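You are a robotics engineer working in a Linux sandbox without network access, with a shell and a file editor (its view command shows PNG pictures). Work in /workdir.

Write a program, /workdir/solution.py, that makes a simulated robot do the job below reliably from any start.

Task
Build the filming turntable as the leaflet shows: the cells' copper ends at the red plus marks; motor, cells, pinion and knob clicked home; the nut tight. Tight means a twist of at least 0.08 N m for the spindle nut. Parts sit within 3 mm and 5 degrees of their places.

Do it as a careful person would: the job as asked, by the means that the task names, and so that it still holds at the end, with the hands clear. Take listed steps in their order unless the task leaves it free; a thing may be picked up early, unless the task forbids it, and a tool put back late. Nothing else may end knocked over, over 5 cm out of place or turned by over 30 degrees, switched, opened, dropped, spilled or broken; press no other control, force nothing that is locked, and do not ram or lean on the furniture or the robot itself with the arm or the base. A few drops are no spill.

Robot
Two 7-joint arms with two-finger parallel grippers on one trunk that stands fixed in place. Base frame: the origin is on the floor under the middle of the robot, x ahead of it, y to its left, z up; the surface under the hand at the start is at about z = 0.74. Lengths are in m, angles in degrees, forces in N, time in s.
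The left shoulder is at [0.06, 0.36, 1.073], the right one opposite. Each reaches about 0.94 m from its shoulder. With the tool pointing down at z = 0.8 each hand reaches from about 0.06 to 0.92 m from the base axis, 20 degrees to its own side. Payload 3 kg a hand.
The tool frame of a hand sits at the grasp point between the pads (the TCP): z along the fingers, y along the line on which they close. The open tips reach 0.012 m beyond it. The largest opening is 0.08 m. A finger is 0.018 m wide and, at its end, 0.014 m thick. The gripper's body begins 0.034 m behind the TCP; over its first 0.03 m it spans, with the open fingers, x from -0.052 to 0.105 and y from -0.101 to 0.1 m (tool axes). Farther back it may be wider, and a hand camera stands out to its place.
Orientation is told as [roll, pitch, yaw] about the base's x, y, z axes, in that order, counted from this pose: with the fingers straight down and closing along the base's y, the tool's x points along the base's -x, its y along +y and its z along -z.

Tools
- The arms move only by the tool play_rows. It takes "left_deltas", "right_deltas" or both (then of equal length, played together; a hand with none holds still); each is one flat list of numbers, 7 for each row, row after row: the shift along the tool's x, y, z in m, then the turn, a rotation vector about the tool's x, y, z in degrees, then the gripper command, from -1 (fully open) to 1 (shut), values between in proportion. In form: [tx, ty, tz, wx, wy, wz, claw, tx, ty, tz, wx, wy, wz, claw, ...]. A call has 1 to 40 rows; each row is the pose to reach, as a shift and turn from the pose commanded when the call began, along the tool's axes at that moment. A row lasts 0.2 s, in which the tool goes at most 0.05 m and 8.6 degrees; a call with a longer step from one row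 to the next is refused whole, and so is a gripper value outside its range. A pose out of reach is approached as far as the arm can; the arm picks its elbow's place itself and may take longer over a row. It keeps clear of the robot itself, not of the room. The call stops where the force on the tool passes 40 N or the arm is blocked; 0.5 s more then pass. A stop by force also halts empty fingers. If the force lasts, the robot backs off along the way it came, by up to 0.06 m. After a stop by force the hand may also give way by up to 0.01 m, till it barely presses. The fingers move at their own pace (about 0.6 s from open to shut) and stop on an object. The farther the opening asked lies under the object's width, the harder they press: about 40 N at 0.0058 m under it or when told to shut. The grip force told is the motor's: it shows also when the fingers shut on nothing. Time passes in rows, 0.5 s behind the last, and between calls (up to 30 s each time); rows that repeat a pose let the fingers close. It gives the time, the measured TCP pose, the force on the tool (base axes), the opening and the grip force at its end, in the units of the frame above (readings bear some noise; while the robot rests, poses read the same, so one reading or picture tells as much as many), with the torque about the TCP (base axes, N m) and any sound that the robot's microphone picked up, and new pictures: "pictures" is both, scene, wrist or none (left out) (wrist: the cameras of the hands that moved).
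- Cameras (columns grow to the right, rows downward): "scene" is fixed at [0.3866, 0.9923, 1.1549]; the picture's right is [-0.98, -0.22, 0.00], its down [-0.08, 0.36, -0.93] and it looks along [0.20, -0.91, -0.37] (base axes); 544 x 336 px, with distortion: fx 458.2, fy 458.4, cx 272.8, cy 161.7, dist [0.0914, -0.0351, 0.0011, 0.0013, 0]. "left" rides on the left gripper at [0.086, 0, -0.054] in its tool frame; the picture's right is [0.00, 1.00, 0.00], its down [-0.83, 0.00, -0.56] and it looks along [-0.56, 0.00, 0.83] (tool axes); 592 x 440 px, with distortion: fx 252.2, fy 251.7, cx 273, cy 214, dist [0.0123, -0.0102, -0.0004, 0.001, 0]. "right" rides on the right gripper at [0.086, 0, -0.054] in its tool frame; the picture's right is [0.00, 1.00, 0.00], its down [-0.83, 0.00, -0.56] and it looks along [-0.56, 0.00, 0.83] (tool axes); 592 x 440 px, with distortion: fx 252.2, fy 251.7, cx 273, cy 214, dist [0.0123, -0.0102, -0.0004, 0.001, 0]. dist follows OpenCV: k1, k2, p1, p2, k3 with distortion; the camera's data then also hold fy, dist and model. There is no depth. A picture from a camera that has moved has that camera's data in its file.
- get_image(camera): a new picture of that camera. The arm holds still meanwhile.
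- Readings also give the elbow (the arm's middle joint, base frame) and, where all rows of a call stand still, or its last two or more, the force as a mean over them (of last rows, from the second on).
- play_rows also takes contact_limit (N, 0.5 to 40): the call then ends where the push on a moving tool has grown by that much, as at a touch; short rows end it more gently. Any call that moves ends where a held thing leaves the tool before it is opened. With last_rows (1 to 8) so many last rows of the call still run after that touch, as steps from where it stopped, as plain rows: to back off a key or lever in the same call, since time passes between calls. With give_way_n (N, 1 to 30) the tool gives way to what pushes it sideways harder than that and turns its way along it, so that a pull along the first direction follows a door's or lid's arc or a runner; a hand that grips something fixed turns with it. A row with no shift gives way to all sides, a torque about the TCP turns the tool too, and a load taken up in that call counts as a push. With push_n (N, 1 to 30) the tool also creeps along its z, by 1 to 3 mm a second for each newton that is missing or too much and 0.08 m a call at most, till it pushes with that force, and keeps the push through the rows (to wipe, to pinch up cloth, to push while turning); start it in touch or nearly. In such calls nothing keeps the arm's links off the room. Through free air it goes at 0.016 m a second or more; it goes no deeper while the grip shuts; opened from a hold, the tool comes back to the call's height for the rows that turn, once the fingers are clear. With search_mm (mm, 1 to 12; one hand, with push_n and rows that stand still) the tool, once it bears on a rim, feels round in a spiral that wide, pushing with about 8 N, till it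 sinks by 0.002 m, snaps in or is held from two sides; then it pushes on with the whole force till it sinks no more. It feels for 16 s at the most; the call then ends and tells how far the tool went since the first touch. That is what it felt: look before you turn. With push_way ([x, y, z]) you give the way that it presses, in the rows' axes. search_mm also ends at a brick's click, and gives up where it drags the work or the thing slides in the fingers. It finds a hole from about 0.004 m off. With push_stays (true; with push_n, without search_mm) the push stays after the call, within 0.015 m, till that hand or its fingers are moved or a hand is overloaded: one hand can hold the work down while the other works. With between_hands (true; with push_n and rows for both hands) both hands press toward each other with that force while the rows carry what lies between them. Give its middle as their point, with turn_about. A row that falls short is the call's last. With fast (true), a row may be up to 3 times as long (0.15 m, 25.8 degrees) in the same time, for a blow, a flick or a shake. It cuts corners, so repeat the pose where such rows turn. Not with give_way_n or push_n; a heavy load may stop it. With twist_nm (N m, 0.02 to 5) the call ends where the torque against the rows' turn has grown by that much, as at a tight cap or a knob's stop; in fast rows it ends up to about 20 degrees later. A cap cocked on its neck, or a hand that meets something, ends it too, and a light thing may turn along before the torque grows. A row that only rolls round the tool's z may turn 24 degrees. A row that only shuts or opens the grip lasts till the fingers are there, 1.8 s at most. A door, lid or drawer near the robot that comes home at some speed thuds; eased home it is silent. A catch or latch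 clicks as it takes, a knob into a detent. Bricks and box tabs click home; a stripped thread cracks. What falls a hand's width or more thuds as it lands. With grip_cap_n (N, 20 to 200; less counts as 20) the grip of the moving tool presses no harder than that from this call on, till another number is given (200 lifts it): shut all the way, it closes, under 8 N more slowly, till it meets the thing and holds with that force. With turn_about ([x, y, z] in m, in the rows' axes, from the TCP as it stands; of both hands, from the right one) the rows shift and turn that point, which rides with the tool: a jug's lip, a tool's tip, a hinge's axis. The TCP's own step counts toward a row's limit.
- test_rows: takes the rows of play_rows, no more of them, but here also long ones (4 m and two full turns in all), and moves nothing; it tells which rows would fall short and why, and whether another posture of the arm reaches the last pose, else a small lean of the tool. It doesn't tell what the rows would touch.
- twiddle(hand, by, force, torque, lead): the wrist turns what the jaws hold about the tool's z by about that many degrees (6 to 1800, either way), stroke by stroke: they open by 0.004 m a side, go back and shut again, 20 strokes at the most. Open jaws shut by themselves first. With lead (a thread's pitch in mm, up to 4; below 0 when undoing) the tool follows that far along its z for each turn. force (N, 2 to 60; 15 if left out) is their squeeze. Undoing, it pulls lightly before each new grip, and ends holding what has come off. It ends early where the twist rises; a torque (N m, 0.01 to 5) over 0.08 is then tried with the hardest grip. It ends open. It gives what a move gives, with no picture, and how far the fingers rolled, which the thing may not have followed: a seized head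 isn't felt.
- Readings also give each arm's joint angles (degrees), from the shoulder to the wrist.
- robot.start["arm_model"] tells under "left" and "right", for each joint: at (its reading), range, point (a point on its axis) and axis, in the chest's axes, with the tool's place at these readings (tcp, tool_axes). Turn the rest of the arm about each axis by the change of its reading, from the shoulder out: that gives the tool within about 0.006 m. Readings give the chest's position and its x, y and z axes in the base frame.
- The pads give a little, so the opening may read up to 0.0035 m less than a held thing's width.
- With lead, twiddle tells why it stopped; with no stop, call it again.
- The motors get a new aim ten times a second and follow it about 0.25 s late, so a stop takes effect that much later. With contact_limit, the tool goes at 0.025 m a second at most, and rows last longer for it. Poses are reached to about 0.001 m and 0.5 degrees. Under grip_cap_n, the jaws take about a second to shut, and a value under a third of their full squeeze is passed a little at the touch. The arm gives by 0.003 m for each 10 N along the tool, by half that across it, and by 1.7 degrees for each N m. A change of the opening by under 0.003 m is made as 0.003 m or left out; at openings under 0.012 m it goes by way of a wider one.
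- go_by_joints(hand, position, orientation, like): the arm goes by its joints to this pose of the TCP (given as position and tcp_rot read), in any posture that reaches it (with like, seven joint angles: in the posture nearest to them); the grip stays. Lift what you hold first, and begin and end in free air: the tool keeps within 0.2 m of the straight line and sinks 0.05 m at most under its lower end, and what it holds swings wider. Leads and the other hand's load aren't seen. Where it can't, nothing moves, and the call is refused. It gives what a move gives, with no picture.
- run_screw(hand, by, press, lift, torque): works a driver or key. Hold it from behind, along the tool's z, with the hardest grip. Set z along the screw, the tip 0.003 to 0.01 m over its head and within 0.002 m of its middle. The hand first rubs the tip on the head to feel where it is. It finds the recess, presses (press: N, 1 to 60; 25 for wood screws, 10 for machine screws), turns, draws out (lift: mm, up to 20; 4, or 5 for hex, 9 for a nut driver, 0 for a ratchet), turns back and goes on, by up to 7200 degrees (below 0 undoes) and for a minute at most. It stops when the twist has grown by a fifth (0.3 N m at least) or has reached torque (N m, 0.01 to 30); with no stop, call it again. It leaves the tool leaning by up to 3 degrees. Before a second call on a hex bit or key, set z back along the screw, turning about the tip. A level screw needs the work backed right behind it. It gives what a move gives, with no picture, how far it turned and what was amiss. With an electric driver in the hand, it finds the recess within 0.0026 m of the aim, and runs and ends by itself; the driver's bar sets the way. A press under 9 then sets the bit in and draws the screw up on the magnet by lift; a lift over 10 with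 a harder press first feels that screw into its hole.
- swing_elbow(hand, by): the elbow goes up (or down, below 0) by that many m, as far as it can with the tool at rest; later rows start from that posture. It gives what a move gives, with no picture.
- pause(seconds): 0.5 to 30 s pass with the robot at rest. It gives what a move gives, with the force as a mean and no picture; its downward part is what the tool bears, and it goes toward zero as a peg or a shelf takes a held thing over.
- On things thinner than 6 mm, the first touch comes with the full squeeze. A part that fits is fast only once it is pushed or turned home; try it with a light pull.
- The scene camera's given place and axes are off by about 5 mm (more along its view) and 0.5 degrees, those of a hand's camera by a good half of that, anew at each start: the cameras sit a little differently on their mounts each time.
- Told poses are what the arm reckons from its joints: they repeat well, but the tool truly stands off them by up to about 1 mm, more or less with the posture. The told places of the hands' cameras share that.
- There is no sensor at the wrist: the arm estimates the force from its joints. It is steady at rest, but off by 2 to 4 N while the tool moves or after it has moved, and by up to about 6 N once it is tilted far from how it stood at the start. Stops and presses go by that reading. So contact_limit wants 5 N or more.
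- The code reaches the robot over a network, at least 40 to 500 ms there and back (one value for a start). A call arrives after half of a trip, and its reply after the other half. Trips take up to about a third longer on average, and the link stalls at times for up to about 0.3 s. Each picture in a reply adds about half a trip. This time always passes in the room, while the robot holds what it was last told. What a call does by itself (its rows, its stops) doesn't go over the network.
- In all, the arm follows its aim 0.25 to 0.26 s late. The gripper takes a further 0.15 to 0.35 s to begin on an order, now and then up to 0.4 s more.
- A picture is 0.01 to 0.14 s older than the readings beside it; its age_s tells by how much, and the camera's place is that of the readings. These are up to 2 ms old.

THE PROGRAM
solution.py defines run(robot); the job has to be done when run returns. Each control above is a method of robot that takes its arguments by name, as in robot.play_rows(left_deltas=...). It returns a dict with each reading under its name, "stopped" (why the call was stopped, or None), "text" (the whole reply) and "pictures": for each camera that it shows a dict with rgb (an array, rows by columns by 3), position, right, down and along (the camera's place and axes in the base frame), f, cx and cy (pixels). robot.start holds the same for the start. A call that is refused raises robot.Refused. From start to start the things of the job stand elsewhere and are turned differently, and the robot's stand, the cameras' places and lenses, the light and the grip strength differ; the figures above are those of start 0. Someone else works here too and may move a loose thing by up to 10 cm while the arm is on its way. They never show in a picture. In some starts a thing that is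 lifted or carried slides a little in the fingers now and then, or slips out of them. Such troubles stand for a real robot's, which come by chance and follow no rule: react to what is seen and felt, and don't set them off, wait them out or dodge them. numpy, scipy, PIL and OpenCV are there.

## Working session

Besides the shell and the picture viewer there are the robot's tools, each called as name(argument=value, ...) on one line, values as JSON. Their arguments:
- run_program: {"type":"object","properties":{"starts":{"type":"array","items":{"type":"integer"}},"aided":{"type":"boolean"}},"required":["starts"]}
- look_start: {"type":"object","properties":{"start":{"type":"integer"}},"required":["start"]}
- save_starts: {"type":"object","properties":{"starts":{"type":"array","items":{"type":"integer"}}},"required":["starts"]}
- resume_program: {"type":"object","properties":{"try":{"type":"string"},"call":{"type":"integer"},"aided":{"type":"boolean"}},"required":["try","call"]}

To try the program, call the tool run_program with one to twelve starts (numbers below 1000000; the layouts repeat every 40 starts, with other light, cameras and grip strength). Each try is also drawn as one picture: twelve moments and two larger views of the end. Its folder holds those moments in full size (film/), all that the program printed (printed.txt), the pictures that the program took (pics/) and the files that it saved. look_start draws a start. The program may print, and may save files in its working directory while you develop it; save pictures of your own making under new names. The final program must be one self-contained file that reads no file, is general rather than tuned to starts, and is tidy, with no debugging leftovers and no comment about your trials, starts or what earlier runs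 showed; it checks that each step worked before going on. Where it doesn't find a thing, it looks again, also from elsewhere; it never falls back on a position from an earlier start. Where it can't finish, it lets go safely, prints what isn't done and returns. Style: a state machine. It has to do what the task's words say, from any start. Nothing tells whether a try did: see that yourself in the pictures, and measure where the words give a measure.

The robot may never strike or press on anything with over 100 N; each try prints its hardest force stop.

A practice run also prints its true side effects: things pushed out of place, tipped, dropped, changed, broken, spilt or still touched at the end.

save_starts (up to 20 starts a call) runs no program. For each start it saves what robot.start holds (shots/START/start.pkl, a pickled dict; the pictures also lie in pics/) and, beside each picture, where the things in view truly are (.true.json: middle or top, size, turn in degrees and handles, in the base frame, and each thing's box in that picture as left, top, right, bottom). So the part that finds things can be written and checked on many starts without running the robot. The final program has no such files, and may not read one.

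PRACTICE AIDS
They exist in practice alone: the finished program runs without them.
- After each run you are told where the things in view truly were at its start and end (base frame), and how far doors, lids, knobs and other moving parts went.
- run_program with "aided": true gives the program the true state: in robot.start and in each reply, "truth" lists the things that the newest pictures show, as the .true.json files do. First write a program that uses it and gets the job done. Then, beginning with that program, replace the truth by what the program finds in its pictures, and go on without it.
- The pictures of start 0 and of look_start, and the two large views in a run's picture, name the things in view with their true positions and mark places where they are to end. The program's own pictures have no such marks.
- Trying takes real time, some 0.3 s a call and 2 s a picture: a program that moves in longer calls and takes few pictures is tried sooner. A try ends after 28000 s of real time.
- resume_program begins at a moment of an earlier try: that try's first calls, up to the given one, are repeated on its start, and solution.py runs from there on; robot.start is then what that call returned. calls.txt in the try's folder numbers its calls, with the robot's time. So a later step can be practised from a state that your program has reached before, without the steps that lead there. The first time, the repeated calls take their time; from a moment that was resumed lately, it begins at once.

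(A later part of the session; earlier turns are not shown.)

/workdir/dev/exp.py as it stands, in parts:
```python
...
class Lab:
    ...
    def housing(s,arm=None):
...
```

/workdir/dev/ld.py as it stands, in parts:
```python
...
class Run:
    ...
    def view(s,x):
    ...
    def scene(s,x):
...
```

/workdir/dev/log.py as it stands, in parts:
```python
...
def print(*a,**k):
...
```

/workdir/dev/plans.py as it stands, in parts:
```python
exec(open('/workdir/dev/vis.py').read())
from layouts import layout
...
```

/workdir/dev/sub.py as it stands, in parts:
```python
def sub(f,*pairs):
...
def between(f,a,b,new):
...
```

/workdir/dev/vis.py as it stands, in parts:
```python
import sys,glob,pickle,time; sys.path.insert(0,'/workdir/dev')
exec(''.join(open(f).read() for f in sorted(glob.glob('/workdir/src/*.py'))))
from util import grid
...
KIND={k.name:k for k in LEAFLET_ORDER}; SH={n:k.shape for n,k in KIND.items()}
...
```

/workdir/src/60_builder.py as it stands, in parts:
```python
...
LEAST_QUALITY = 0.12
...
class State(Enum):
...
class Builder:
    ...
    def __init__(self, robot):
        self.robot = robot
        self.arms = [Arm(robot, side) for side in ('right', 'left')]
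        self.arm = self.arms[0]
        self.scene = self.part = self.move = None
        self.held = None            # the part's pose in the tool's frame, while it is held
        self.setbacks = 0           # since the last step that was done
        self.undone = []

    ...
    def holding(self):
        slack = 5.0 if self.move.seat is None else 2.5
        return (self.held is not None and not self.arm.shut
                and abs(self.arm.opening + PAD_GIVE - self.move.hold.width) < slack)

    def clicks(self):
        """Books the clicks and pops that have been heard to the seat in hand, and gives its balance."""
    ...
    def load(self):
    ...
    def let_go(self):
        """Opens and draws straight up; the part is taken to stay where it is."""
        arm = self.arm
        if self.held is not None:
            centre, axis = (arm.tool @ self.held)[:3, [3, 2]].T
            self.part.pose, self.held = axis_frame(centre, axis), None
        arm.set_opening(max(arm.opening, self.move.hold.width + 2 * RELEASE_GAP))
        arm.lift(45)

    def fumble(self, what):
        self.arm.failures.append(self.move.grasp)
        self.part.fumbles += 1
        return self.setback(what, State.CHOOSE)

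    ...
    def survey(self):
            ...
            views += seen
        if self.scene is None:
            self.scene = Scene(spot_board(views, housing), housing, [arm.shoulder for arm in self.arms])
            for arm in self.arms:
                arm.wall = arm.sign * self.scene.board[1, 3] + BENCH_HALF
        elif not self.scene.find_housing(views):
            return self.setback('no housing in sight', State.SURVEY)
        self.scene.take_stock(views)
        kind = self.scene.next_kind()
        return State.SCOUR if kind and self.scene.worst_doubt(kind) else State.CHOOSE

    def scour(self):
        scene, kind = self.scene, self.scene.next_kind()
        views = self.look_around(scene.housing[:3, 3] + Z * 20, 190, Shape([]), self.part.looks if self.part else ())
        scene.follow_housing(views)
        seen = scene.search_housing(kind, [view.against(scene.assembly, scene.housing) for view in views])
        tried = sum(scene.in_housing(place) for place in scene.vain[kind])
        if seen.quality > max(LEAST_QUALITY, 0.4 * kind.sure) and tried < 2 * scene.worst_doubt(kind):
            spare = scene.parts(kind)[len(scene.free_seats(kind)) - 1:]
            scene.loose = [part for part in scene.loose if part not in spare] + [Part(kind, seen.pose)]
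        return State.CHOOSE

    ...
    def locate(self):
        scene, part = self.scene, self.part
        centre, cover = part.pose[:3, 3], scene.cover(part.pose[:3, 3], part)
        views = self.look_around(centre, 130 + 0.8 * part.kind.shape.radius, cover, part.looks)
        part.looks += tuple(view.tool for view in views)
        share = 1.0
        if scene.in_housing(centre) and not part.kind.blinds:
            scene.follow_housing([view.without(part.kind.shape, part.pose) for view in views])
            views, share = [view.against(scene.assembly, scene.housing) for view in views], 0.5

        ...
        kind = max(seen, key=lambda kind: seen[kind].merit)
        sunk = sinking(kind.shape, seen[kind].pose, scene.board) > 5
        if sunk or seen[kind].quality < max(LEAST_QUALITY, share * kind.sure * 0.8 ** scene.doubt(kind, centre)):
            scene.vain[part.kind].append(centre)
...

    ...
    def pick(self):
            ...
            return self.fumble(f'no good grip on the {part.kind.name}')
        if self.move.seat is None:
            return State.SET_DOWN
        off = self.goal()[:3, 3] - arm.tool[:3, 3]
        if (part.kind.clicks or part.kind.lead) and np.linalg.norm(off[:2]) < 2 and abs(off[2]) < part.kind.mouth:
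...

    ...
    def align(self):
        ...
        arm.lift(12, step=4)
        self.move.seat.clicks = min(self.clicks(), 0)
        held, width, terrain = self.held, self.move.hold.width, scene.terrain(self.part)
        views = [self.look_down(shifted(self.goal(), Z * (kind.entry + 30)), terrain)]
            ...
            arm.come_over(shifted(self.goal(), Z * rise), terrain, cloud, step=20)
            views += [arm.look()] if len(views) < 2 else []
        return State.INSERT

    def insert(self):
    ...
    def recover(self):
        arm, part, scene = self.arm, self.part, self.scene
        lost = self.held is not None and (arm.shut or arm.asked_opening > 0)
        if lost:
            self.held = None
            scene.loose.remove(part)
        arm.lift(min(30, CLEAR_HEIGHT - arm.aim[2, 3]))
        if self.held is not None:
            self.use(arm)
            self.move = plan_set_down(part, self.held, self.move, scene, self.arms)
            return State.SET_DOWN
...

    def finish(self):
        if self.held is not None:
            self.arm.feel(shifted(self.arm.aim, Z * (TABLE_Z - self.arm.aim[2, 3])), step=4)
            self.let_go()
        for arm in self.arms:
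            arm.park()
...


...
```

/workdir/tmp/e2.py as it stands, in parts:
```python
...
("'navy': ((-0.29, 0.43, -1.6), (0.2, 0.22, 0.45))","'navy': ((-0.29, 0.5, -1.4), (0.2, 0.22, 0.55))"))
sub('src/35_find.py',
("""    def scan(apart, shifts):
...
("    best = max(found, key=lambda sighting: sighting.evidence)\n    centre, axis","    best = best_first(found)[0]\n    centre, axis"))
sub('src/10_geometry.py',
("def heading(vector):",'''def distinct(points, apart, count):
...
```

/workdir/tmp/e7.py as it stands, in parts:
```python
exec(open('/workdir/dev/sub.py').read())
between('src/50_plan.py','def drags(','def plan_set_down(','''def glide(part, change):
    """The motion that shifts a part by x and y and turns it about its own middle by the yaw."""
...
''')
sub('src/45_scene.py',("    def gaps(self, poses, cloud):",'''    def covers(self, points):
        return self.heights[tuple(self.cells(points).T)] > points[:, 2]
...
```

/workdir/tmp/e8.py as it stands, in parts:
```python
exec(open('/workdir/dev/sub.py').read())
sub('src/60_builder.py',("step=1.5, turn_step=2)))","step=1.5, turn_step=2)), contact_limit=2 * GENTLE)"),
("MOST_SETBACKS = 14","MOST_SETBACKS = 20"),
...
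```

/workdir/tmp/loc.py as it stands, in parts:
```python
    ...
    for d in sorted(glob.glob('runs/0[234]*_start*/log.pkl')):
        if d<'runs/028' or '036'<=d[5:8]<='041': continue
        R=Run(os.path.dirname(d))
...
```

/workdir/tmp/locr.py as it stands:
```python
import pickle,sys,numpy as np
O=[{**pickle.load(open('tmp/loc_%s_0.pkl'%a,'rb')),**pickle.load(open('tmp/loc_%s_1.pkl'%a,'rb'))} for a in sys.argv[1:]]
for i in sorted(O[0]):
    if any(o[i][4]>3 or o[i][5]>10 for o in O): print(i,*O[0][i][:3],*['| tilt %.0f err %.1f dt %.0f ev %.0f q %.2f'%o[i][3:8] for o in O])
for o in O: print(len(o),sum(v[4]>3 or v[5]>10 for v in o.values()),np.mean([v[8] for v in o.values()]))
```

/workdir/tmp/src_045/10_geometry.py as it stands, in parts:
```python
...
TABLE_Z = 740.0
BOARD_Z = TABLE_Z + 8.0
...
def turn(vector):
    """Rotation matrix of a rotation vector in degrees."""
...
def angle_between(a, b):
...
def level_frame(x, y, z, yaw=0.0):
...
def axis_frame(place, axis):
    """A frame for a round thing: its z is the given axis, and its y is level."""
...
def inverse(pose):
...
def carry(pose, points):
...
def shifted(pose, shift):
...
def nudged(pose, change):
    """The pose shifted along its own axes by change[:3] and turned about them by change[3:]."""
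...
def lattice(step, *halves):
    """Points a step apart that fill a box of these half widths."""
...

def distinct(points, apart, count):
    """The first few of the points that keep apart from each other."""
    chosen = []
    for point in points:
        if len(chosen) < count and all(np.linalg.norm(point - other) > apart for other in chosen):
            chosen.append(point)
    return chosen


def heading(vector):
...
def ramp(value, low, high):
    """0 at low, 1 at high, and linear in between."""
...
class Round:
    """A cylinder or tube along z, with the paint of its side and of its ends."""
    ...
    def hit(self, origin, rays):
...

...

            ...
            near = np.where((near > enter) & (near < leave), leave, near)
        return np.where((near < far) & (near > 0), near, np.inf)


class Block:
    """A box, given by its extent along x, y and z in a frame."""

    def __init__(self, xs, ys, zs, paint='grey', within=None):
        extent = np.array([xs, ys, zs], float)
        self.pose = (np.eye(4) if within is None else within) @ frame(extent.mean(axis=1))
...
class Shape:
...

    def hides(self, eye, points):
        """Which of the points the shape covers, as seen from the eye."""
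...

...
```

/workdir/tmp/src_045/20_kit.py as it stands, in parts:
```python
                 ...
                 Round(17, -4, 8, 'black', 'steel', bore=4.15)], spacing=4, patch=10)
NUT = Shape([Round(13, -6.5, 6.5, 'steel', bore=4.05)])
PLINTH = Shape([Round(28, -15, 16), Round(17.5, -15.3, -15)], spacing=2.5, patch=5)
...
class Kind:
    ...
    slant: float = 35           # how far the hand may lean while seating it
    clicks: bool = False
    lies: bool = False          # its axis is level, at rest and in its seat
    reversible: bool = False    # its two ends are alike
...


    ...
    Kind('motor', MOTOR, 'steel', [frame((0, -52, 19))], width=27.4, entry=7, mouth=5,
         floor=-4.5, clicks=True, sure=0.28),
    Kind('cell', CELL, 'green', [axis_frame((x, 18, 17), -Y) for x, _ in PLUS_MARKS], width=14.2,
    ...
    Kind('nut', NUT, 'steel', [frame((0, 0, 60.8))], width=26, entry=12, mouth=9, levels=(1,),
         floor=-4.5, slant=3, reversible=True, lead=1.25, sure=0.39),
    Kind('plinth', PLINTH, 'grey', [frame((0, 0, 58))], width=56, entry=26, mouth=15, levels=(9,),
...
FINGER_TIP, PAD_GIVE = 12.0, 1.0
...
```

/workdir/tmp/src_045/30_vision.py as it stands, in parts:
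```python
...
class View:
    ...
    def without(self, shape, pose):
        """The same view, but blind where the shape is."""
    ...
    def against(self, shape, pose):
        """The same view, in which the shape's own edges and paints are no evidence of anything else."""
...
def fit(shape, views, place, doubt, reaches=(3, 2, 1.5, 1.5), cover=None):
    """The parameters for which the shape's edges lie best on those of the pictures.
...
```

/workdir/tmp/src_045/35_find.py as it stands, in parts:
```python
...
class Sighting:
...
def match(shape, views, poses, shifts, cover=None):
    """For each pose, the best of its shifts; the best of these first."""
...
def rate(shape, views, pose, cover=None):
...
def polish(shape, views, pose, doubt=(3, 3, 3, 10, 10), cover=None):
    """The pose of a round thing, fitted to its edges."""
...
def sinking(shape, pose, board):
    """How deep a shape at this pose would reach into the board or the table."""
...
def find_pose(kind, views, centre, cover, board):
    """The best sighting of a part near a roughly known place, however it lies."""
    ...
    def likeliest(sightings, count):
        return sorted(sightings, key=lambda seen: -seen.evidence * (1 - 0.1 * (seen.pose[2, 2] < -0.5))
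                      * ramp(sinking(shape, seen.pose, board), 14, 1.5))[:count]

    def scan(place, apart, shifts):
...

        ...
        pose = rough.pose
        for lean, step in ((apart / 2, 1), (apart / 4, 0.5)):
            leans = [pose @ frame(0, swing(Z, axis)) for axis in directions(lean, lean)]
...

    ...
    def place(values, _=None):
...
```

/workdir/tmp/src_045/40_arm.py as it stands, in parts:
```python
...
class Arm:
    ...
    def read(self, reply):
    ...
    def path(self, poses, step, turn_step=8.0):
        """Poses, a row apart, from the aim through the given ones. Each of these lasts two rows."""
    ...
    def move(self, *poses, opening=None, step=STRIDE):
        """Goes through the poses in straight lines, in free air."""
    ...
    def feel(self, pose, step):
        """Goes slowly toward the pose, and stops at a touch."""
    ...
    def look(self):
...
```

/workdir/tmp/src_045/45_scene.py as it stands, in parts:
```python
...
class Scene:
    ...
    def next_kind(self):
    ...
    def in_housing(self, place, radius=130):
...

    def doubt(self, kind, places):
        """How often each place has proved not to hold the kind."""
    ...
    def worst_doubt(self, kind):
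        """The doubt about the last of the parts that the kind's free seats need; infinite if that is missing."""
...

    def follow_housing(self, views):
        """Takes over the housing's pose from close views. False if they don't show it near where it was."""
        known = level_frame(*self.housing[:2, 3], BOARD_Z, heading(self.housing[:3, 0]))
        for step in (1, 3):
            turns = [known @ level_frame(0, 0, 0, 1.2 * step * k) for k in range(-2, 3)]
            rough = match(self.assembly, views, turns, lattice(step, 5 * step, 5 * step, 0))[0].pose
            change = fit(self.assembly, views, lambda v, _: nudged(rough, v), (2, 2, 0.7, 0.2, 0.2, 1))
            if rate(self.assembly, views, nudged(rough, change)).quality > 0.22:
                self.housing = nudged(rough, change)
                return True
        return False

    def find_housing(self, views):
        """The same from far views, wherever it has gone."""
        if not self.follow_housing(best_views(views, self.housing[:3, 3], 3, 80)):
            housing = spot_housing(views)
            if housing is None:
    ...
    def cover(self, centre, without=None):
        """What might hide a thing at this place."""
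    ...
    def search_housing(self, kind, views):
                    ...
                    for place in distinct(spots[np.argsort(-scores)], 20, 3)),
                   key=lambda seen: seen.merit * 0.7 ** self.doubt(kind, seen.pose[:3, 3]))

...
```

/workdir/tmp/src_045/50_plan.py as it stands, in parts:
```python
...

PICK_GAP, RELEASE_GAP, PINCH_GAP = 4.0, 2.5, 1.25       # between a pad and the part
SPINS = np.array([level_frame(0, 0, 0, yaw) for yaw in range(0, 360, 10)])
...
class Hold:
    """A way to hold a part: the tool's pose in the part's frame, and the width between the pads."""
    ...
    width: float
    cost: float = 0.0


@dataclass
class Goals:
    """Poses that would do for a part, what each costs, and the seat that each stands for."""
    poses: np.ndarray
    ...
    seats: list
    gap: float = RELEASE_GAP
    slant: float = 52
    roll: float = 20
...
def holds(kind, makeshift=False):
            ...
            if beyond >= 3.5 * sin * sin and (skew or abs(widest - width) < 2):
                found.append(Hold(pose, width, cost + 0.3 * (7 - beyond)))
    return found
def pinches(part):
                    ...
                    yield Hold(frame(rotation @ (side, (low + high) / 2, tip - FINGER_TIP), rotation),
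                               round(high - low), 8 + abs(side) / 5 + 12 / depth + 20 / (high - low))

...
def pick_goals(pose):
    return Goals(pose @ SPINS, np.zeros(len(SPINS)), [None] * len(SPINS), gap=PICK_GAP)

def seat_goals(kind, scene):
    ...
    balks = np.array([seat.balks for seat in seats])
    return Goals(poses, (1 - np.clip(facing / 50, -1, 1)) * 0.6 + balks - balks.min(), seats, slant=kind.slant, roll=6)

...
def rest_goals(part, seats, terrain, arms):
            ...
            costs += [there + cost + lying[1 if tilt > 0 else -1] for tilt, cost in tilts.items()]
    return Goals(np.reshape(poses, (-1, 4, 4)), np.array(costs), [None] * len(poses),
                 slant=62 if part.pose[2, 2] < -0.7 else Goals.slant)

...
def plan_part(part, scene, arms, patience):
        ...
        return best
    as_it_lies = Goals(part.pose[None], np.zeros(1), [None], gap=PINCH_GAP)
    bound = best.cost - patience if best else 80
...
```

View /workdir/tmp/a.png

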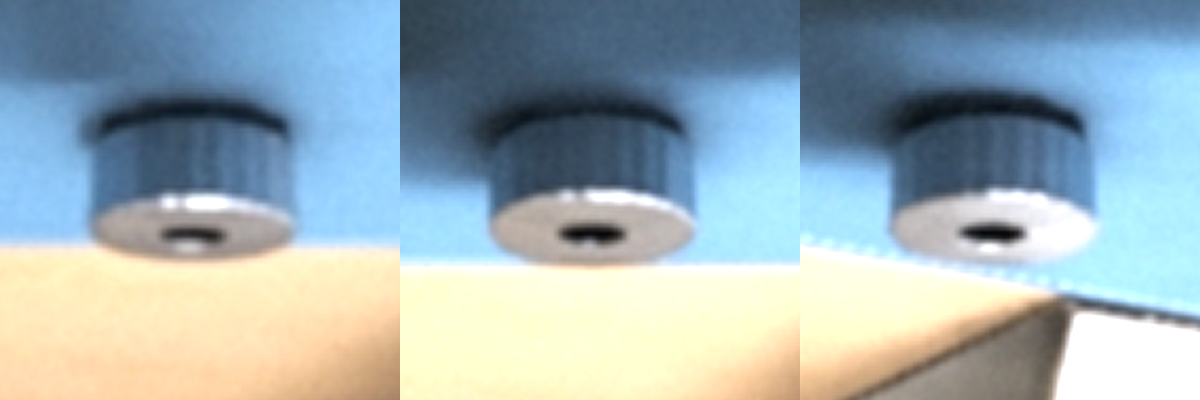

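```bash
cd /workdir && python3 - <<'EOF'
import sys; sys.path.insert(0,'dev')
from sub import sub, between
sub('src/10_geometry.py',
("""        return np.where((near < far) & (near > 0), near, np.inf)


class Block:""","""        return np.where((near < far) & (near > 0), near, np.inf)

    def encloses(self, points, skin):
        out = np.hypot(points[:, 0], points[:, 1])
        return (out < self.radius - skin) & (out > self.bore + skin) & (np.abs(points[:, 2]) < self.half[2] - skin)


class Block:"""),
("""        return np.where((near < far) & (near > 0), near, np.inf)


class Shape:""","""        return np.where((near < far) & (near > 0), near, np.inf)

    def encloses(self, points, skin):
        return np.all(np.abs(points) < self.half - skin, axis=1)


class Shape:"""),
("""    def hides(self, eye, points):""","""    def encloses(self, points, skin):
        \"\"\"Which of the points lie deeper than the skin within the shape.\"\"\"
        return np.any([solid.encloses(carry(inward, points), skin)
                       for solid, inward in zip(self.solids, self.inward)], axis=0)

    def hides(self, eye, points):"""))
sub('src/20_kit.py',
("NUT = Shape([Round(13, -6.5, 6.5, 'steel', bore=4.05)])","NUT = Shape([Round(13, -3, 6.5, 'steel', bore=4.05), Round(9.5, -6.5, -3, 'steel', bore=4.05)])"),
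("""    clicks: bool = False
""","""    release: float = 2.5        # how far each pad goes back to let go of it
    clicks: bool = False
"""),
("floor=-4.5, clicks=True, sure=0.28","floor=-4.5, release=4.2, clicks=True, sure=0.28"),
("slant=3, reversible=True, lead=1.25","slant=3, lead=1.25"))
sub('src/50_plan.py',
("PICK_GAP, RELEASE_GAP, PINCH_GAP = 4.0, 2.5, 1.25       # between a pad and the part","PICK_GAP, PINCH_GAP = 4.0, 1.25     # between a pad and the part"),
("    gap: float = RELEASE_GAP\n","    gap: float\n"),
("""    cost: float = 0.0


@dataclass
class Goals""","""    cost: float = 0.0
    slack: float = 2.5          # by how much the width may turn out otherwise


@dataclass
class Goals"""),
("found.append(Hold(pose, width, cost + 0.3 * (7 - beyond)))","found.append(Hold(pose, width, cost + 0.3 * (7 - beyond), 2.5 if level in kind.levels and not skew else 5))"),
("8 + abs(side) / 5 + 12 / depth + 20 / (high - low))","8 + abs(side) / 5 + 12 / depth + 20 / (high - low), 5)"),
("[None] * len(SPINS), gap=PICK_GAP)","[None] * len(SPINS), PICK_GAP)"),
("""    return Goals(poses, (1 - np.clip(facing / 50, -1, 1)) * 0.6 + balks - balks.min(), seats, slant=kind.slant, roll=6)""",
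"""    return Goals(poses, (1 - np.clip(facing / 50, -1, 1)) * 0.6 + balks - balks.min(), seats, kind.release,
                 slant=kind.slant, roll=6)"""),
("np.array(costs), [None] * len(poses),\n","np.array(costs), [None] * len(poses), kind.release,\n"),
("[None], gap=PINCH_GAP)","[None], PINCH_GAP)"))
sub('src/45_scene.py',
("""    def doubt(self, kind, places):""","""    def has_room(self, kind, pose):
        \"\"\"Whether a part could really lie there, as it would not reach into the bench or the housing.\"\"\"
        cloud = carry(inverse(self.housing) @ pose, kind.shape.cloud)
        return sinking(kind.shape, pose, self.board) < 5 and self.assembly.encloses(cloud, 1.5).mean() < 0.1

    def doubt(self, kind, places):"""),
("""                   key=lambda seen: seen.merit * 0.7 ** self.doubt(kind, seen.pose[:3, 3]))""",
"""                   key=lambda seen: self.has_room(kind, seen.pose) * seen.merit
                   * 0.7 ** self.doubt(kind, seen.pose[:3, 3]))"""))
between('src/45_scene.py',"    def follow_housing(self, views):","    def find_housing(self, views):",'''    def follow_housing(self, views):
        """Takes over the housing's pose from close views. False if they don't show it near where it was."""
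        def search(pose, step, most):
            turns = [pose @ level_frame(0, 0, 0, 1.2 * step * k) for k in range(-most, most + 1)]
            return match(self.assembly, views, turns, lattice(step, 5 * step, 5 * step, 0))[0]

        known = level_frame(*self.housing[:2, 3], BOARD_Z, heading(self.housing[:3, 0]))
        near, far = search(known, 1, 2), search(search(known, 2.5, 4).pose, 0.7, 2)
        rough = (far if far.evidence > 1.08 * near.evidence else near).pose
        pose = nudged(rough, fit(self.assembly, views, lambda v, _: nudged(rough, v), (2, 2, 0.7, 0.2, 0.2, 1)))
        if rate(self.assembly, views, pose).quality < 0.22:
            return False
        self.housing = pose
        return True

''')
sub('src/60_builder.py',
("""        slack = 5.0 if self.move.seat is None else 2.5
        return (self.held is not None and not self.arm.shut
                and abs(self.arm.opening + PAD_GIVE - self.move.hold.width) < slack)""",
"""        return (self.held is not None and not self.arm.shut
                and abs(self.arm.opening + PAD_GIVE - self.move.hold.width) < self.move.hold.slack)"""),
("self.move.hold.width + 2 * RELEASE_GAP))","self.move.hold.width + 2 * self.part.kind.release))"),
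("""        self.setbacks = 0           # since""","""        self.carried = None         # the kind that was last picked up
        self.snags = 0              # mishaps since that pick
        self.setbacks = 0           # since"""),
("""    def fumble(self, what):""","""    def put_down(self):
        \"\"\"Lowers the held part onto whatever is under it.\"\"\"
        self.arm.feel(shifted(self.arm.aim, Z * (TABLE_Z - self.arm.aim[2, 3])), step=4)
        self.let_go()

    def fumble(self, what):"""),
("""        kind = self.scene.next_kind()
        return State.SCOUR if kind and self.scene.worst_doubt(kind) else State.CHOOSE""",
"""        kind = self.scene.next_kind()
        return State.SCOUR if kind and self.scene.worst_doubt(kind) > 2 * (kind is not self.carried) else State.CHOOSE"""),
("""        if seen.quality > max(LEAST_QUALITY, 0.4 * kind.sure) and tried < 2 * scene.worst_doubt(kind):""",
"""        if (seen.quality > max(LEAST_QUALITY, 0.4 * kind.sure) and scene.has_room(kind, seen.pose)
                and tried < 2 * scene.worst_doubt(kind)):"""),
("""        sunk = sinking(kind.shape, seen[kind].pose, scene.board) > 5
        if sunk or seen[kind].quality < max(LEAST_QUALITY, share * kind.sure * 0.8 ** scene.doubt(kind, centre)):""",
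"""        least = max(LEAST_QUALITY, share * kind.sure * 0.8 ** scene.doubt(kind, centre))
        if seen[kind].quality < least or not scene.has_room(kind, seen[kind].pose):"""),
("""        if self.move.seat is None:
            return State.SET_DOWN
""","""        self.carried, self.snags = part.kind, 0
        if self.move.seat is None:
            return State.SET_DOWN
"""),
("""        self.move.seat.clicks = min(self.clicks(), 0)
        held, width""","""        held, width"""),
("""            views += [arm.look()] if len(views) < 2 else []
""","""            views += [arm.look()] if len(views) < 2 else []
        self.move.seat.clicks = min(self.clicks(), 0)
"""),
("""        lost = self.held is not None and (arm.shut or arm.asked_opening > 0)
        if lost:
            self.held = None
            scene.loose.remove(part)
""","""        lost = self.held is not None and (arm.shut or arm.asked_opening > 0)
        self.snags += 1
        if lost:
            self.held = None
            scene.loose.remove(part)
        elif self.held is not None and self.snags > 2:
            self.put_down()
"""),
("""            self.arm.feel(shifted(self.arm.aim, Z * (TABLE_Z - self.arm.aim[2, 3])), step=4)
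            self.let_go()
        for arm""","""            self.put_down()
        for arm"""))
EOF
awk 'length>120' src/*.py; grep -n RELEASE_GAP src/*.py dev/*.py; sed -n '/^def holds/,/^def pinches/p' src/50_plan.py
```

```text
                found.append(Hold(pose, width, cost + 0.3 * (7 - beyond), 2.5 if level in kind.levels and not skew else 5))
def holds(kind, makeshift=False):
    """The holds square across a part, and on request those that only serve to shift it."""
    grips = [(level, 0, 0, kind.floor, kind.width, 0.2 * rank) for rank, level in enumerate(kind.levels)]
    for (level, skew), sign in itertools.product(kind.makeshift * makeshift, (-1, 1) if kind.lies else (1,)):
        width = round(np.ptp(kind.shape.cloud @ turn(X * skew)[:, 1]))
        grips += [(sign * level, sign * skew, side, -99, width, 1.5 + abs(side) / 4)
                  for side in ((0, -5, 5) if skew or not kind.lies else (0,))]
    found = []
    for (level, skew, side, floor, width, cost), pitch in itertools.product(grips, range(-180, 180, 5)):
        cos, sin = np.cos(np.radians(pitch)), abs(np.sin(np.radians(pitch)))
        if skew and (sin < 0.7 or pitch % 10):
            continue
        deepest = (level - floor - 9 * sin) / cos if cos > 0.6 else 7
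        rotation = turn(X * skew) @ hand_rotation(0, pitch)
        for beyond in sorted({min(option, deepest) for option in (7, 5.5, 4, 2)}):
            pose = frame(Z * level + rotation @ (side, 0, beyond - FINGER_TIP), rotation)
            x, y, z = carry(inverse(pose), kind.shape.cloud).T
            widest = 2 * np.abs(y[(np.abs(x) < 9) & (z < FINGER_TIP - 0.1)]).max(initial=0)
            if beyond >= 3.5 * sin * sin and (skew or abs(widest - width) < 2):
                found.append(Hold(pose, width, cost + 0.3 * (7 - beyond), 2.5 if level in kind.levels and not skew else 5))
    return found


def pinches(part):
```

```bash
cd /workdir && python3 - <<'EOF'
import sys; sys.path.insert(0,'dev')
from sub import sub, between
sub('src/50_plan.py',
("kind.floor, kind.width, 0.2 * rank) for","kind.floor, kind.width, 0.2 * rank, 2.5) for"),
("-99, width, 1.5 + abs(side) / 4)","-99, width, 1.5 + abs(side) / 4, 5)"),
("floor, width, cost), pitch in","floor, width, cost, slack), pitch in"),
("2.5 if level in kind.levels and not skew else 5))","slack))"))
EOF
awk 'length>120' src/*.py
python3 - <<'EOF'
import re,glob,collections
D=collections.defaultdict(list)
for f in sorted(glob.glob('/workdir/runs/0[34]*_start*/trace.txt')):
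    plan=None
    for l in open(f):
        m=re.search(r'PLAN (\D+?) (left|right) cost (\S+) .* (STAGE|PINCH|seat) w (\d+)',l)
        if m: plan=m
        m=re.search(r'PICK (\D+?) held .* w (\S+)',l)
        if m and plan and plan[4]=='STAGE': D[plan[1],plan[5]].append(round(float(m[2])+1-float(plan[5]),1))
for k,v in sorted(D.items()): print(k,len(v),min(v),max(v),[x for x in v if abs(x)>2])
EOF
cat > tmp/nutq.py <<'EOF'
exec(open('/workdir/dev/ld.py').read())
cases=pickle.load(open('tmp/nutcases.pkl','rb')); half=int(sys.argv[1]); k=KIND['nut']
T=[c for i,c in enumerate(cases) if (not c[-1] and (c[1][0]['kind']=='nut' or i%2==0)) or c[-1] and (c[5]['tilt']>8 or i%4==0)]
for name,g,L,board,c,t,ok in T[half::2]:
    R=Run.__new__(Run); R.L,R.board=L,board
    V=[R.view(x) for x in g]; sc=R.scene(g[0]); c0=g[0]['part'][:3,3]; inh=sc.in_housing(c0)
    if inh: sc.follow_housing([v.without(k.shape,g[0]['part']) for v in V]); V=[v.against(sc.assembly,sc.housing) for v in V]
    r=find_pose(k,V,c0,sc.cover(c0),board)
    near=min(g[-1]['truth'],key=lambda t:np.linalg.norm(1000*np.array(t['centre'])-r.pose[:3,3])) if g[-1]['truth'] else None
    print('TRUE ' if ok else 'false','q %.2f'%r.quality,'room',sc.has_room(k,r.pose),'inh',inh,name,g[0]['kind'],'tilt %.0f'%angle_between(r.pose[:3,2],Z),'%s tilt %s err %.1f'%(near['name'],near['tilt'],np.linalg.norm(1000*np.array(near['centre'])-r.pose[:3,3])) if near else '',flush=True)
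EOF
(timeout 550 python3 tmp/nutq.py 0 > tmp/nq0.txt 2>&1 & timeout 550 python3 tmp/nutq.py 1 > tmp/nq1.txt 2>&1; wait); cat tmp/nq?.txt | grep TRUE | sort | head -14; cat tmp/nq?.txt | grep TRUE | awk '$NF>1.6'; cat tmp/nq?.txt | grep -v TRUE | sort -r | head -45
```

```text
('cell', '14') 48 -0.1 0.4 []
('cell', '48') 9 0.5 1.1 []
('knob', '22') 12 -0.2 0.3 []
('motor', '27') 3 0.2 0.9 []
('nut', '26') 13 -4.3 0.1 [-4.3]
('roller', '16') 12 -0.4 0.0 []
('roller', '17') 2 -0.3 -0.2 []
('roller', '18') 45 -1.5 -0.7 []
('roller', '21') 12 -4.8 -3.8 [-3.9, -4.3, -3.9, -3.8, -3.9, -4.2, -3.8, -4.6, -3.9, -4.8, -4.6, -3.8]
('roller', '22') 39 -0.6 0.5 []
('small gear', '29') 4 -2.1 -1.7 [-2.1]
TRUE  q 0.18 room False inh False 045_start279 nut tilt 144 spindle nut tilt 43 err 7.6
TRUE  q 0.33 room True inh False 045_start279 nut tilt 29 spindle nut tilt 43 err 2.9
TRUE  q 0.43 room True inh True 042_start214 nut tilt 0 spindle nut tilt 0 err 0.6
TRUE  q 0.48 room True inh False 029_start62 nut tilt 0 spindle nut tilt 0 err 1.1
TRUE  q 0.49 room True inh False 043_start256 nut tilt 0 spindle nut tilt 0 err 0.4
TRUE  q 0.49 room True inh False 045_start309 nut tilt 0 spindle nut tilt 0 err 0.4
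TRUE  q 0.50 room True inh False 029_start66 nut tilt 0 spindle nut tilt 0 err 0.9
TRUE  q 0.50 room True inh False 042_start209 nut tilt 0 spindle nut tilt 0 err 1.1
TRUE  q 0.51 room True inh False 028_start77 nut tilt 0 spindle nut tilt 0 err 1.4
TRUE  q 0.51 room True inh False 042_start234 nut tilt 0 spindle nut tilt 0 err 1.4
TRUE  q 0.51 room True inh False 045_start316 nut tilt 0 spindle nut tilt 0 err 0.8
TRUE  q 0.53 room True inh False 043_start274 nut tilt 0 spindle nut tilt 0 err 1.1
TRUE  q 0.54 room True inh False 028_start46 nut tilt 0 spindle nut tilt 0 err 0.7
TRUE  q 0.54 room True inh False 029_start58 nut tilt 0 spindle nut tilt 0 err 0.6
TRUE  q 0.18 room False inh False 045_start279 nut tilt 144 spindle nut tilt 43 err 7.6
TRUE  q 0.33 room True inh False 045_start279 nut tilt 29 spindle nut tilt 43 err 2.9
false q 0.50 room True inh False 033_start97 motor tilt 0 spindle nut tilt 0 err 0.6
false q 0.49 room True inh False 035_start106 motor tilt 0 spindle nut tilt 0 err 0.9
false q 0.41 room True inh False 028_start41 motor tilt 27 gear motor tilt 0 err 2.1
false q 0.37 room True inh False 035_start106 motor tilt 99 display plinth tilt 0 err 119.3
false q 0.35 room True inh False 033_start76 knob tilt 118 black platter tilt 7 err 76.1
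false q 0.33 room True inh False 035_start76 knob tilt 19 black platter tilt 7 err 79.1
false q 0.32 room True inh False 033_start76 knob tilt 18 black platter tilt 7 err 79.0
false q 0.31 room True inh False 035_start106 motor tilt 65 display plinth tilt 0 err 128.7
false q 0.30 room True inh False 033_start76 knob tilt 0 display plinth tilt 0 err 20.6
false q 0.29 room True inh True 035_start106 motor tilt 53 blue kit board tilt 0 err 51.2
false q 0.29 room True inh False 035_start106 motor tilt 46 display plinth tilt 0 err 122.7
false q 0.28 room True inh False 035_start76 knob tilt 90 display plinth tilt 0 err 200.4
false q 0.28 room True inh False 033_start76 knob tilt 18 black platter tilt 7 err 70.6
false q 0.27 room True inh True 033_start97 motor tilt 46 blue kit board tilt 0 err 45.7
false q 0.27 room True inh True 033_start76 knob tilt 14 speed knob tilt 180 err 2.7
false q 0.25 room True inh True 035_start106 motor tilt 65 blue kit board tilt 0 err 55.0
false q 0.24 room False inh True 035_start76 knob tilt 61 green cell tilt 5 err 80.5
false q 0.23 room False inh True 045_start279 nut tilt 63 speed knob tilt 0 err 22.0
false q 0.22 room False inh True 034_start76 knob tilt 61 green cell tilt 12 err 81.0
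false q 0.21 room True inh False 035_start102 motor tilt 173 speed knob tilt 0 err 3.1
false q 0.19 room False inh True 045_start279 nut tilt 74 speed knob tilt 0 err 28.7
false q 0.18 room True inh True 033_start97 motor tilt 46 blue kit board tilt 0 err 55.3
false q 0.18 room True inh False 035_start106 motor tilt 173 speed knob tilt 0 err 2.1
false q 0.18 room False inh True 045_start279 nut tilt 22 black platter tilt 0 err 9.2
false q 0.18 room False inh True 045_start279 nut tilt 18 black platter tilt 0 err 10.2
false q 0.17 room True inh True 033_start97 motor tilt 51 blue kit board tilt 0 err 51.5
false q 0.16 room True inh True 035_start102 motor tilt 54 turntable housing tilt 0 err 52.0
false q 0.16 room False inh True 033_start97 motor tilt 82 turntable housing tilt 0 err 52.7
false q 0.15 room False inh True 035_start102 motor tilt 68 turntable housing tilt 0 err 69.0
false q 0.15 room False inh False 044_start279 nut tilt 66 speed knob tilt 0 err 332.8
false q 0.14 room False inh True 045_start279 nut tilt 83 black platter tilt 0 err 7.7
false q 0.14 room False inh False 034_start86 knob tilt 84 spindle nut tilt 0 err 187.9
false q 0.13 room True inh True 035_start102 motor tilt 134 gear motor tilt 90 err 30.0
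false q 0.13 room True inh True 033_start97 motor tilt 171 blue kit board tilt 0 err 61.9
false q 0.13 room True inh False 044_start279 nut tilt 49 spindle nut tilt 44 err 435.0
false q 0.13 room False inh True 035_start102 motor tilt 72 turntable housing tilt 0 err 72.7
false q 0.13 room False inh False 034_start86 knob tilt 76 spindle nut tilt 0 err 182.1
false q 0.13 room False inh False 033_start97 motor tilt 108 large gear tilt 0 err 93.8
false q 0.12 room False inh True 045_start279 nut tilt 53 black platter tilt 0 err 7.6
false q 0.12 room False inh False 034_start104 nut tilt 67 orange roller tilt 22 err 332.7
false q 0.11 room True inh True 035_start76 knob tilt 7 gear motor tilt 0 err 33.2
false q 0.11 room False inh False 044_start279 nut tilt 119 speed knob tilt 0 err 394.2
false q 0.11 room False inh False 034_start86 knob tilt 98 spindle nut tilt 0 err 189.9
false q 0.10 room False inh True 035_start76 knob tilt 42 orange roller tilt 0 err 60.3
false q 0.10 room False inh False 044_start279 nut tilt 117 speed knob tilt 0 err 330.9
```

```bash
cd /workdir && cat > tmp/nutd.py <<'EOF'
exec(open('/workdir/dev/ld.py').read())
import dataclasses
cases=pickle.load(open('tmp/nutcases.pkl','rb')); k0=KIND['nut']
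var={'steel':NUT,'side':Shape([Round(13,-3,6.5,'mirror','steel',bore=4.05),Round(9.5,-6.5,-3,'mirror','steel',bore=4.05)]),
 'all':Shape([Round(13,-3,6.5,'mirror',bore=4.05),Round(9.5,-6.5,-3,'mirror',bore=4.05)])}
for name,g,L,board,c,t,ok in cases:
    if not ok or t['tilt']<8: continue
    R=Run.__new__(Run); R.L,R.board=L,board
    V=[R.view(x) for x in g]; sc=R.scene(g[0]); c0=g[0]['part'][:3,3]; cover=sc.cover(c0)
    b=c-board[:3,3]; out=-X if b[0]<-150 else Y*np.sign(b[1]); P=axis_frame(c,turn(np.cross(Z,out)*t['tilt'])@Z)
    for n,s in var.items():
        k=dataclasses.replace(k0,shape=s)
        p=polish(s,V,match(s,V,[P],lattice(0.5,2,2,2))[0].pose); rt=rate(s,V,p,cover)
        r=find_pose(k,V,c0,cover,board)
        print(name,n,'start',c0-c,'true ev %.0f q %.2f'%(rt.evidence,rt.quality),'found ev %.0f q %.2f'%(r.evidence,r.quality),r.pose[:3,3]-c,'%.0f'%angle_between(r.pose[:3,2],P[:3,2]))
EOF
python3 tmp/nutd.py
```

```text
033_start80 steel start [ 0.3 -1.7 -4.3] true ev 274 q 0.58 found ev 273 q 0.58 [ 0.25  1.43 -0.46] 1
033_start80 side start [ 0.3 -1.7 -4.3] true ev 283 q 0.63 found ev 281 q 0.63 [ 0.24  1.44 -0.44] 1
033_start80 all start [ 0.3 -1.7 -4.3] true ev 161 q 0.52 found ev 159 q 0.51 [ 0.24  1.44 -0.44] 1
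042_start200 steel start [ 0.3 -2.7 -5.3] true ev 286 q 0.59 found ev 288 q 0.59 [-0.52 -0.03  0.51] 1
042_start200 side start [ 0.3 -2.7 -5.3] true ev 293 q 0.64 found ev 295 q 0.64 [-0.52 -0.03  0.51] 1
042_start200 all start [ 0.3 -2.7 -5.3] true ev 174 q 0.54 found ev 177 q 0.55 [-0.53 -0.03  0.51] 1
044_start279 steel start [ 5.9  3.7 -5.6] true ev 267 q 0.54 found ev 269 q 0.55 [ 0.7  -0.56  0.25] 1
044_start279 side start [ 5.9  3.7 -5.6] true ev 262 q 0.57 found ev 264 q 0.57 [ 0.77 -0.52  0.24] 0
044_start279 all start [ 5.9  3.7 -5.6] true ev 159 q 0.48 found ev 161 q 0.49 [ 0.73 -0.52  0.33] 0
045_start279 steel start [ 5.9  3.7 -4.9] true ev 213 q 0.43 found ev 162 q 0.33 [ 1.64 -0.64 -2.25] 15
045_start279 side start [ 5.9  3.7 -4.9] true ev 194 q 0.43 found ev 194 q 0.43 [ 0.77 -0.59  0.1 ] 1
045_start279 all start [ 5.9  3.7 -4.9] true ev 142 q 0.43 found ev 142 q 0.43 [ 0.77 -0.59  0.11] 1
045_start279 steel start [-2.7 -1.   0.4] true ev 178 q 0.37 found ev 116 q 0.18 [ 4.82  0.72 -5.79] 161
045_start279 side start [-2.7 -1.   0.4] true ev 156 q 0.36 found ev 147 q 0.35 [ 0.25 -0.51  0.6 ] 2
045_start279 all start [-2.7 -1.   0.4] true ev 117 q 0.36 found ev 117 q 0.36 [ 0.4  -0.49  0.29] 1
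```

```bash
cd /workdir && python3 - <<'EOF'
import sys; sys.path.insert(0,'dev')
from sub import sub, between
sub('src/10_geometry.py',
('''def distinct(points, apart, count):
    """The first few of the points that keep apart from each other."""
    chosen = []
    for point in points:
        if len(chosen) < count and all(np.linalg.norm(point - other) > apart for other in chosen):
            chosen.append(point)
    return chosen''','''def distinct(things, apart, count, place=lambda point: point):
    """The first few of the things whose places keep apart from each other."""
    chosen = []
    for thing in things:
        if len(chosen) < count and all(np.linalg.norm(place(thing) - place(other)) > apart for other in chosen):
            chosen.append(thing)
    return chosen'''))
sub('src/35_find.py',
('''        return sorted(sightings, key=lambda seen: -seen.evidence * (1 - 0.1 * (seen.pose[2, 2] < -0.5))
                      * ramp(sinking(shape, seen.pose, board), 14, 1.5))[:count]
''','''        ranked = sorted(sightings, key=lambda seen: -seen.evidence * (1 - 0.1 * (seen.pose[2, 2] < -0.5))
                        * ramp(sinking(shape, seen.pose, board), 14, 1.5))
        return distinct(ranked, 3, count, lambda seen: seen.pose[:3, 2:] * (400 / apart, 1))
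'''),
("for lean, step in ((apart / 2, 1), (apart / 4, 0.5)):","for lean, step in ((apart / 2, 1.5), (apart / 2, 1), (apart / 4, 0.5)):"))
EOF
python3 tmp/nutd.py | grep -v " all "; rm tmp/loc.pkl; sed -i "s/'036'<=d\[5:8\]<='041'/'036'<=d[5:8]<='041' or d>'runs\/046'/" tmp/loc.py; python3 tmp/loc.py
```

```text
033_start80 steel start [ 0.3 -1.7 -4.3] true ev 274 q 0.58 found ev 273 q 0.58 [ 0.26  1.44 -0.45] 1
033_start80 side start [ 0.3 -1.7 -4.3] true ev 283 q 0.63 found ev 287 q 0.64 [ 0.35  1.36 -0.51] 1
042_start200 steel start [ 0.3 -2.7 -5.3] true ev 286 q 0.59 found ev 288 q 0.59 [-0.52 -0.03  0.51] 1
042_start200 side start [ 0.3 -2.7 -5.3] true ev 293 q 0.64 found ev 296 q 0.64 [-0.51 -0.02  0.51] 1
044_start279 steel start [ 5.9  3.7 -5.6] true ev 267 q 0.54 found ev 271 q 0.55 [ 0.72 -0.52  0.35] 0
044_start279 side start [ 5.9  3.7 -5.6] true ev 262 q 0.57 found ev 266 q 0.58 [ 0.73 -0.52  0.33] 0
045_start279 steel start [ 5.9  3.7 -4.9] true ev 213 q 0.43 found ev 213 q 0.43 [ 0.65 -0.57  0.16] 0
045_start279 side start [ 5.9  3.7 -4.9] true ev 194 q 0.43 found ev 195 q 0.43 [ 0.65 -0.6   0.06] 0
045_start279 steel start [-2.7 -1.   0.4] true ev 178 q 0.37 found ev 142 q 0.29 [ 6.56  1.36 -7.21] 28
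045_start279 side start [-2.7 -1.   0.4] true ev 156 q 0.36 found ev 148 q 0.34 [ 0.37 -0.49  0.36] 1
164
```

```bash
cd /workdir && python3 - <<'EOF'
import sys; sys.path.insert(0,'dev')
from sub import sub
sub('src/20_kit.py',("NUT = Shape([Round(13, -3, 6.5, 'steel', bore=4.05), Round(9.5, -6.5, -3, 'steel', bore=4.05)])","NUT = Shape([Round(13, -3, 6.5, 'mirror', 'steel', bore=4.05), Round(9.5, -6.5, -3, 'mirror', 'steel', bore=4.05)])"))
sub('dev/vis.py',("glob.glob('/workdir/src/*.py')","glob.glob(__import__('os').environ.get('SRC','/workdir/src')+'/*.py')"))
EOF
awk 'length>120' src/*.py
(SRC=tmp/src_045 python3 tmp/loc.py a 0 & SRC=tmp/src_045 python3 tmp/loc.py a 1; wait); (python3 tmp/loc.py b 0 & python3 tmp/loc.py b 1; wait); python3 tmp/locr.py a b
```

```text
4 028_start46 roller 0 | tilt 86 err 10.2 dt 0 ev 1 q 0.00 | tilt 88 err 5.7 dt 0 ev 1 q 0.00
33 031_start75 platter 4 | tilt 4 err 3.1 dt 0 ev 5067 q 0.63 | tilt 4 err 3.1 dt 0 ev 5101 q 0.63
148 045_start279 nut 43 | tilt 41 err 4.8 dt 2 ev 129 q 0.28 | tilt 43 err 0.7 dt 0 ev 148 q 0.34
164 3 1.7604278907543276
164 2 1.8803297499331033
```

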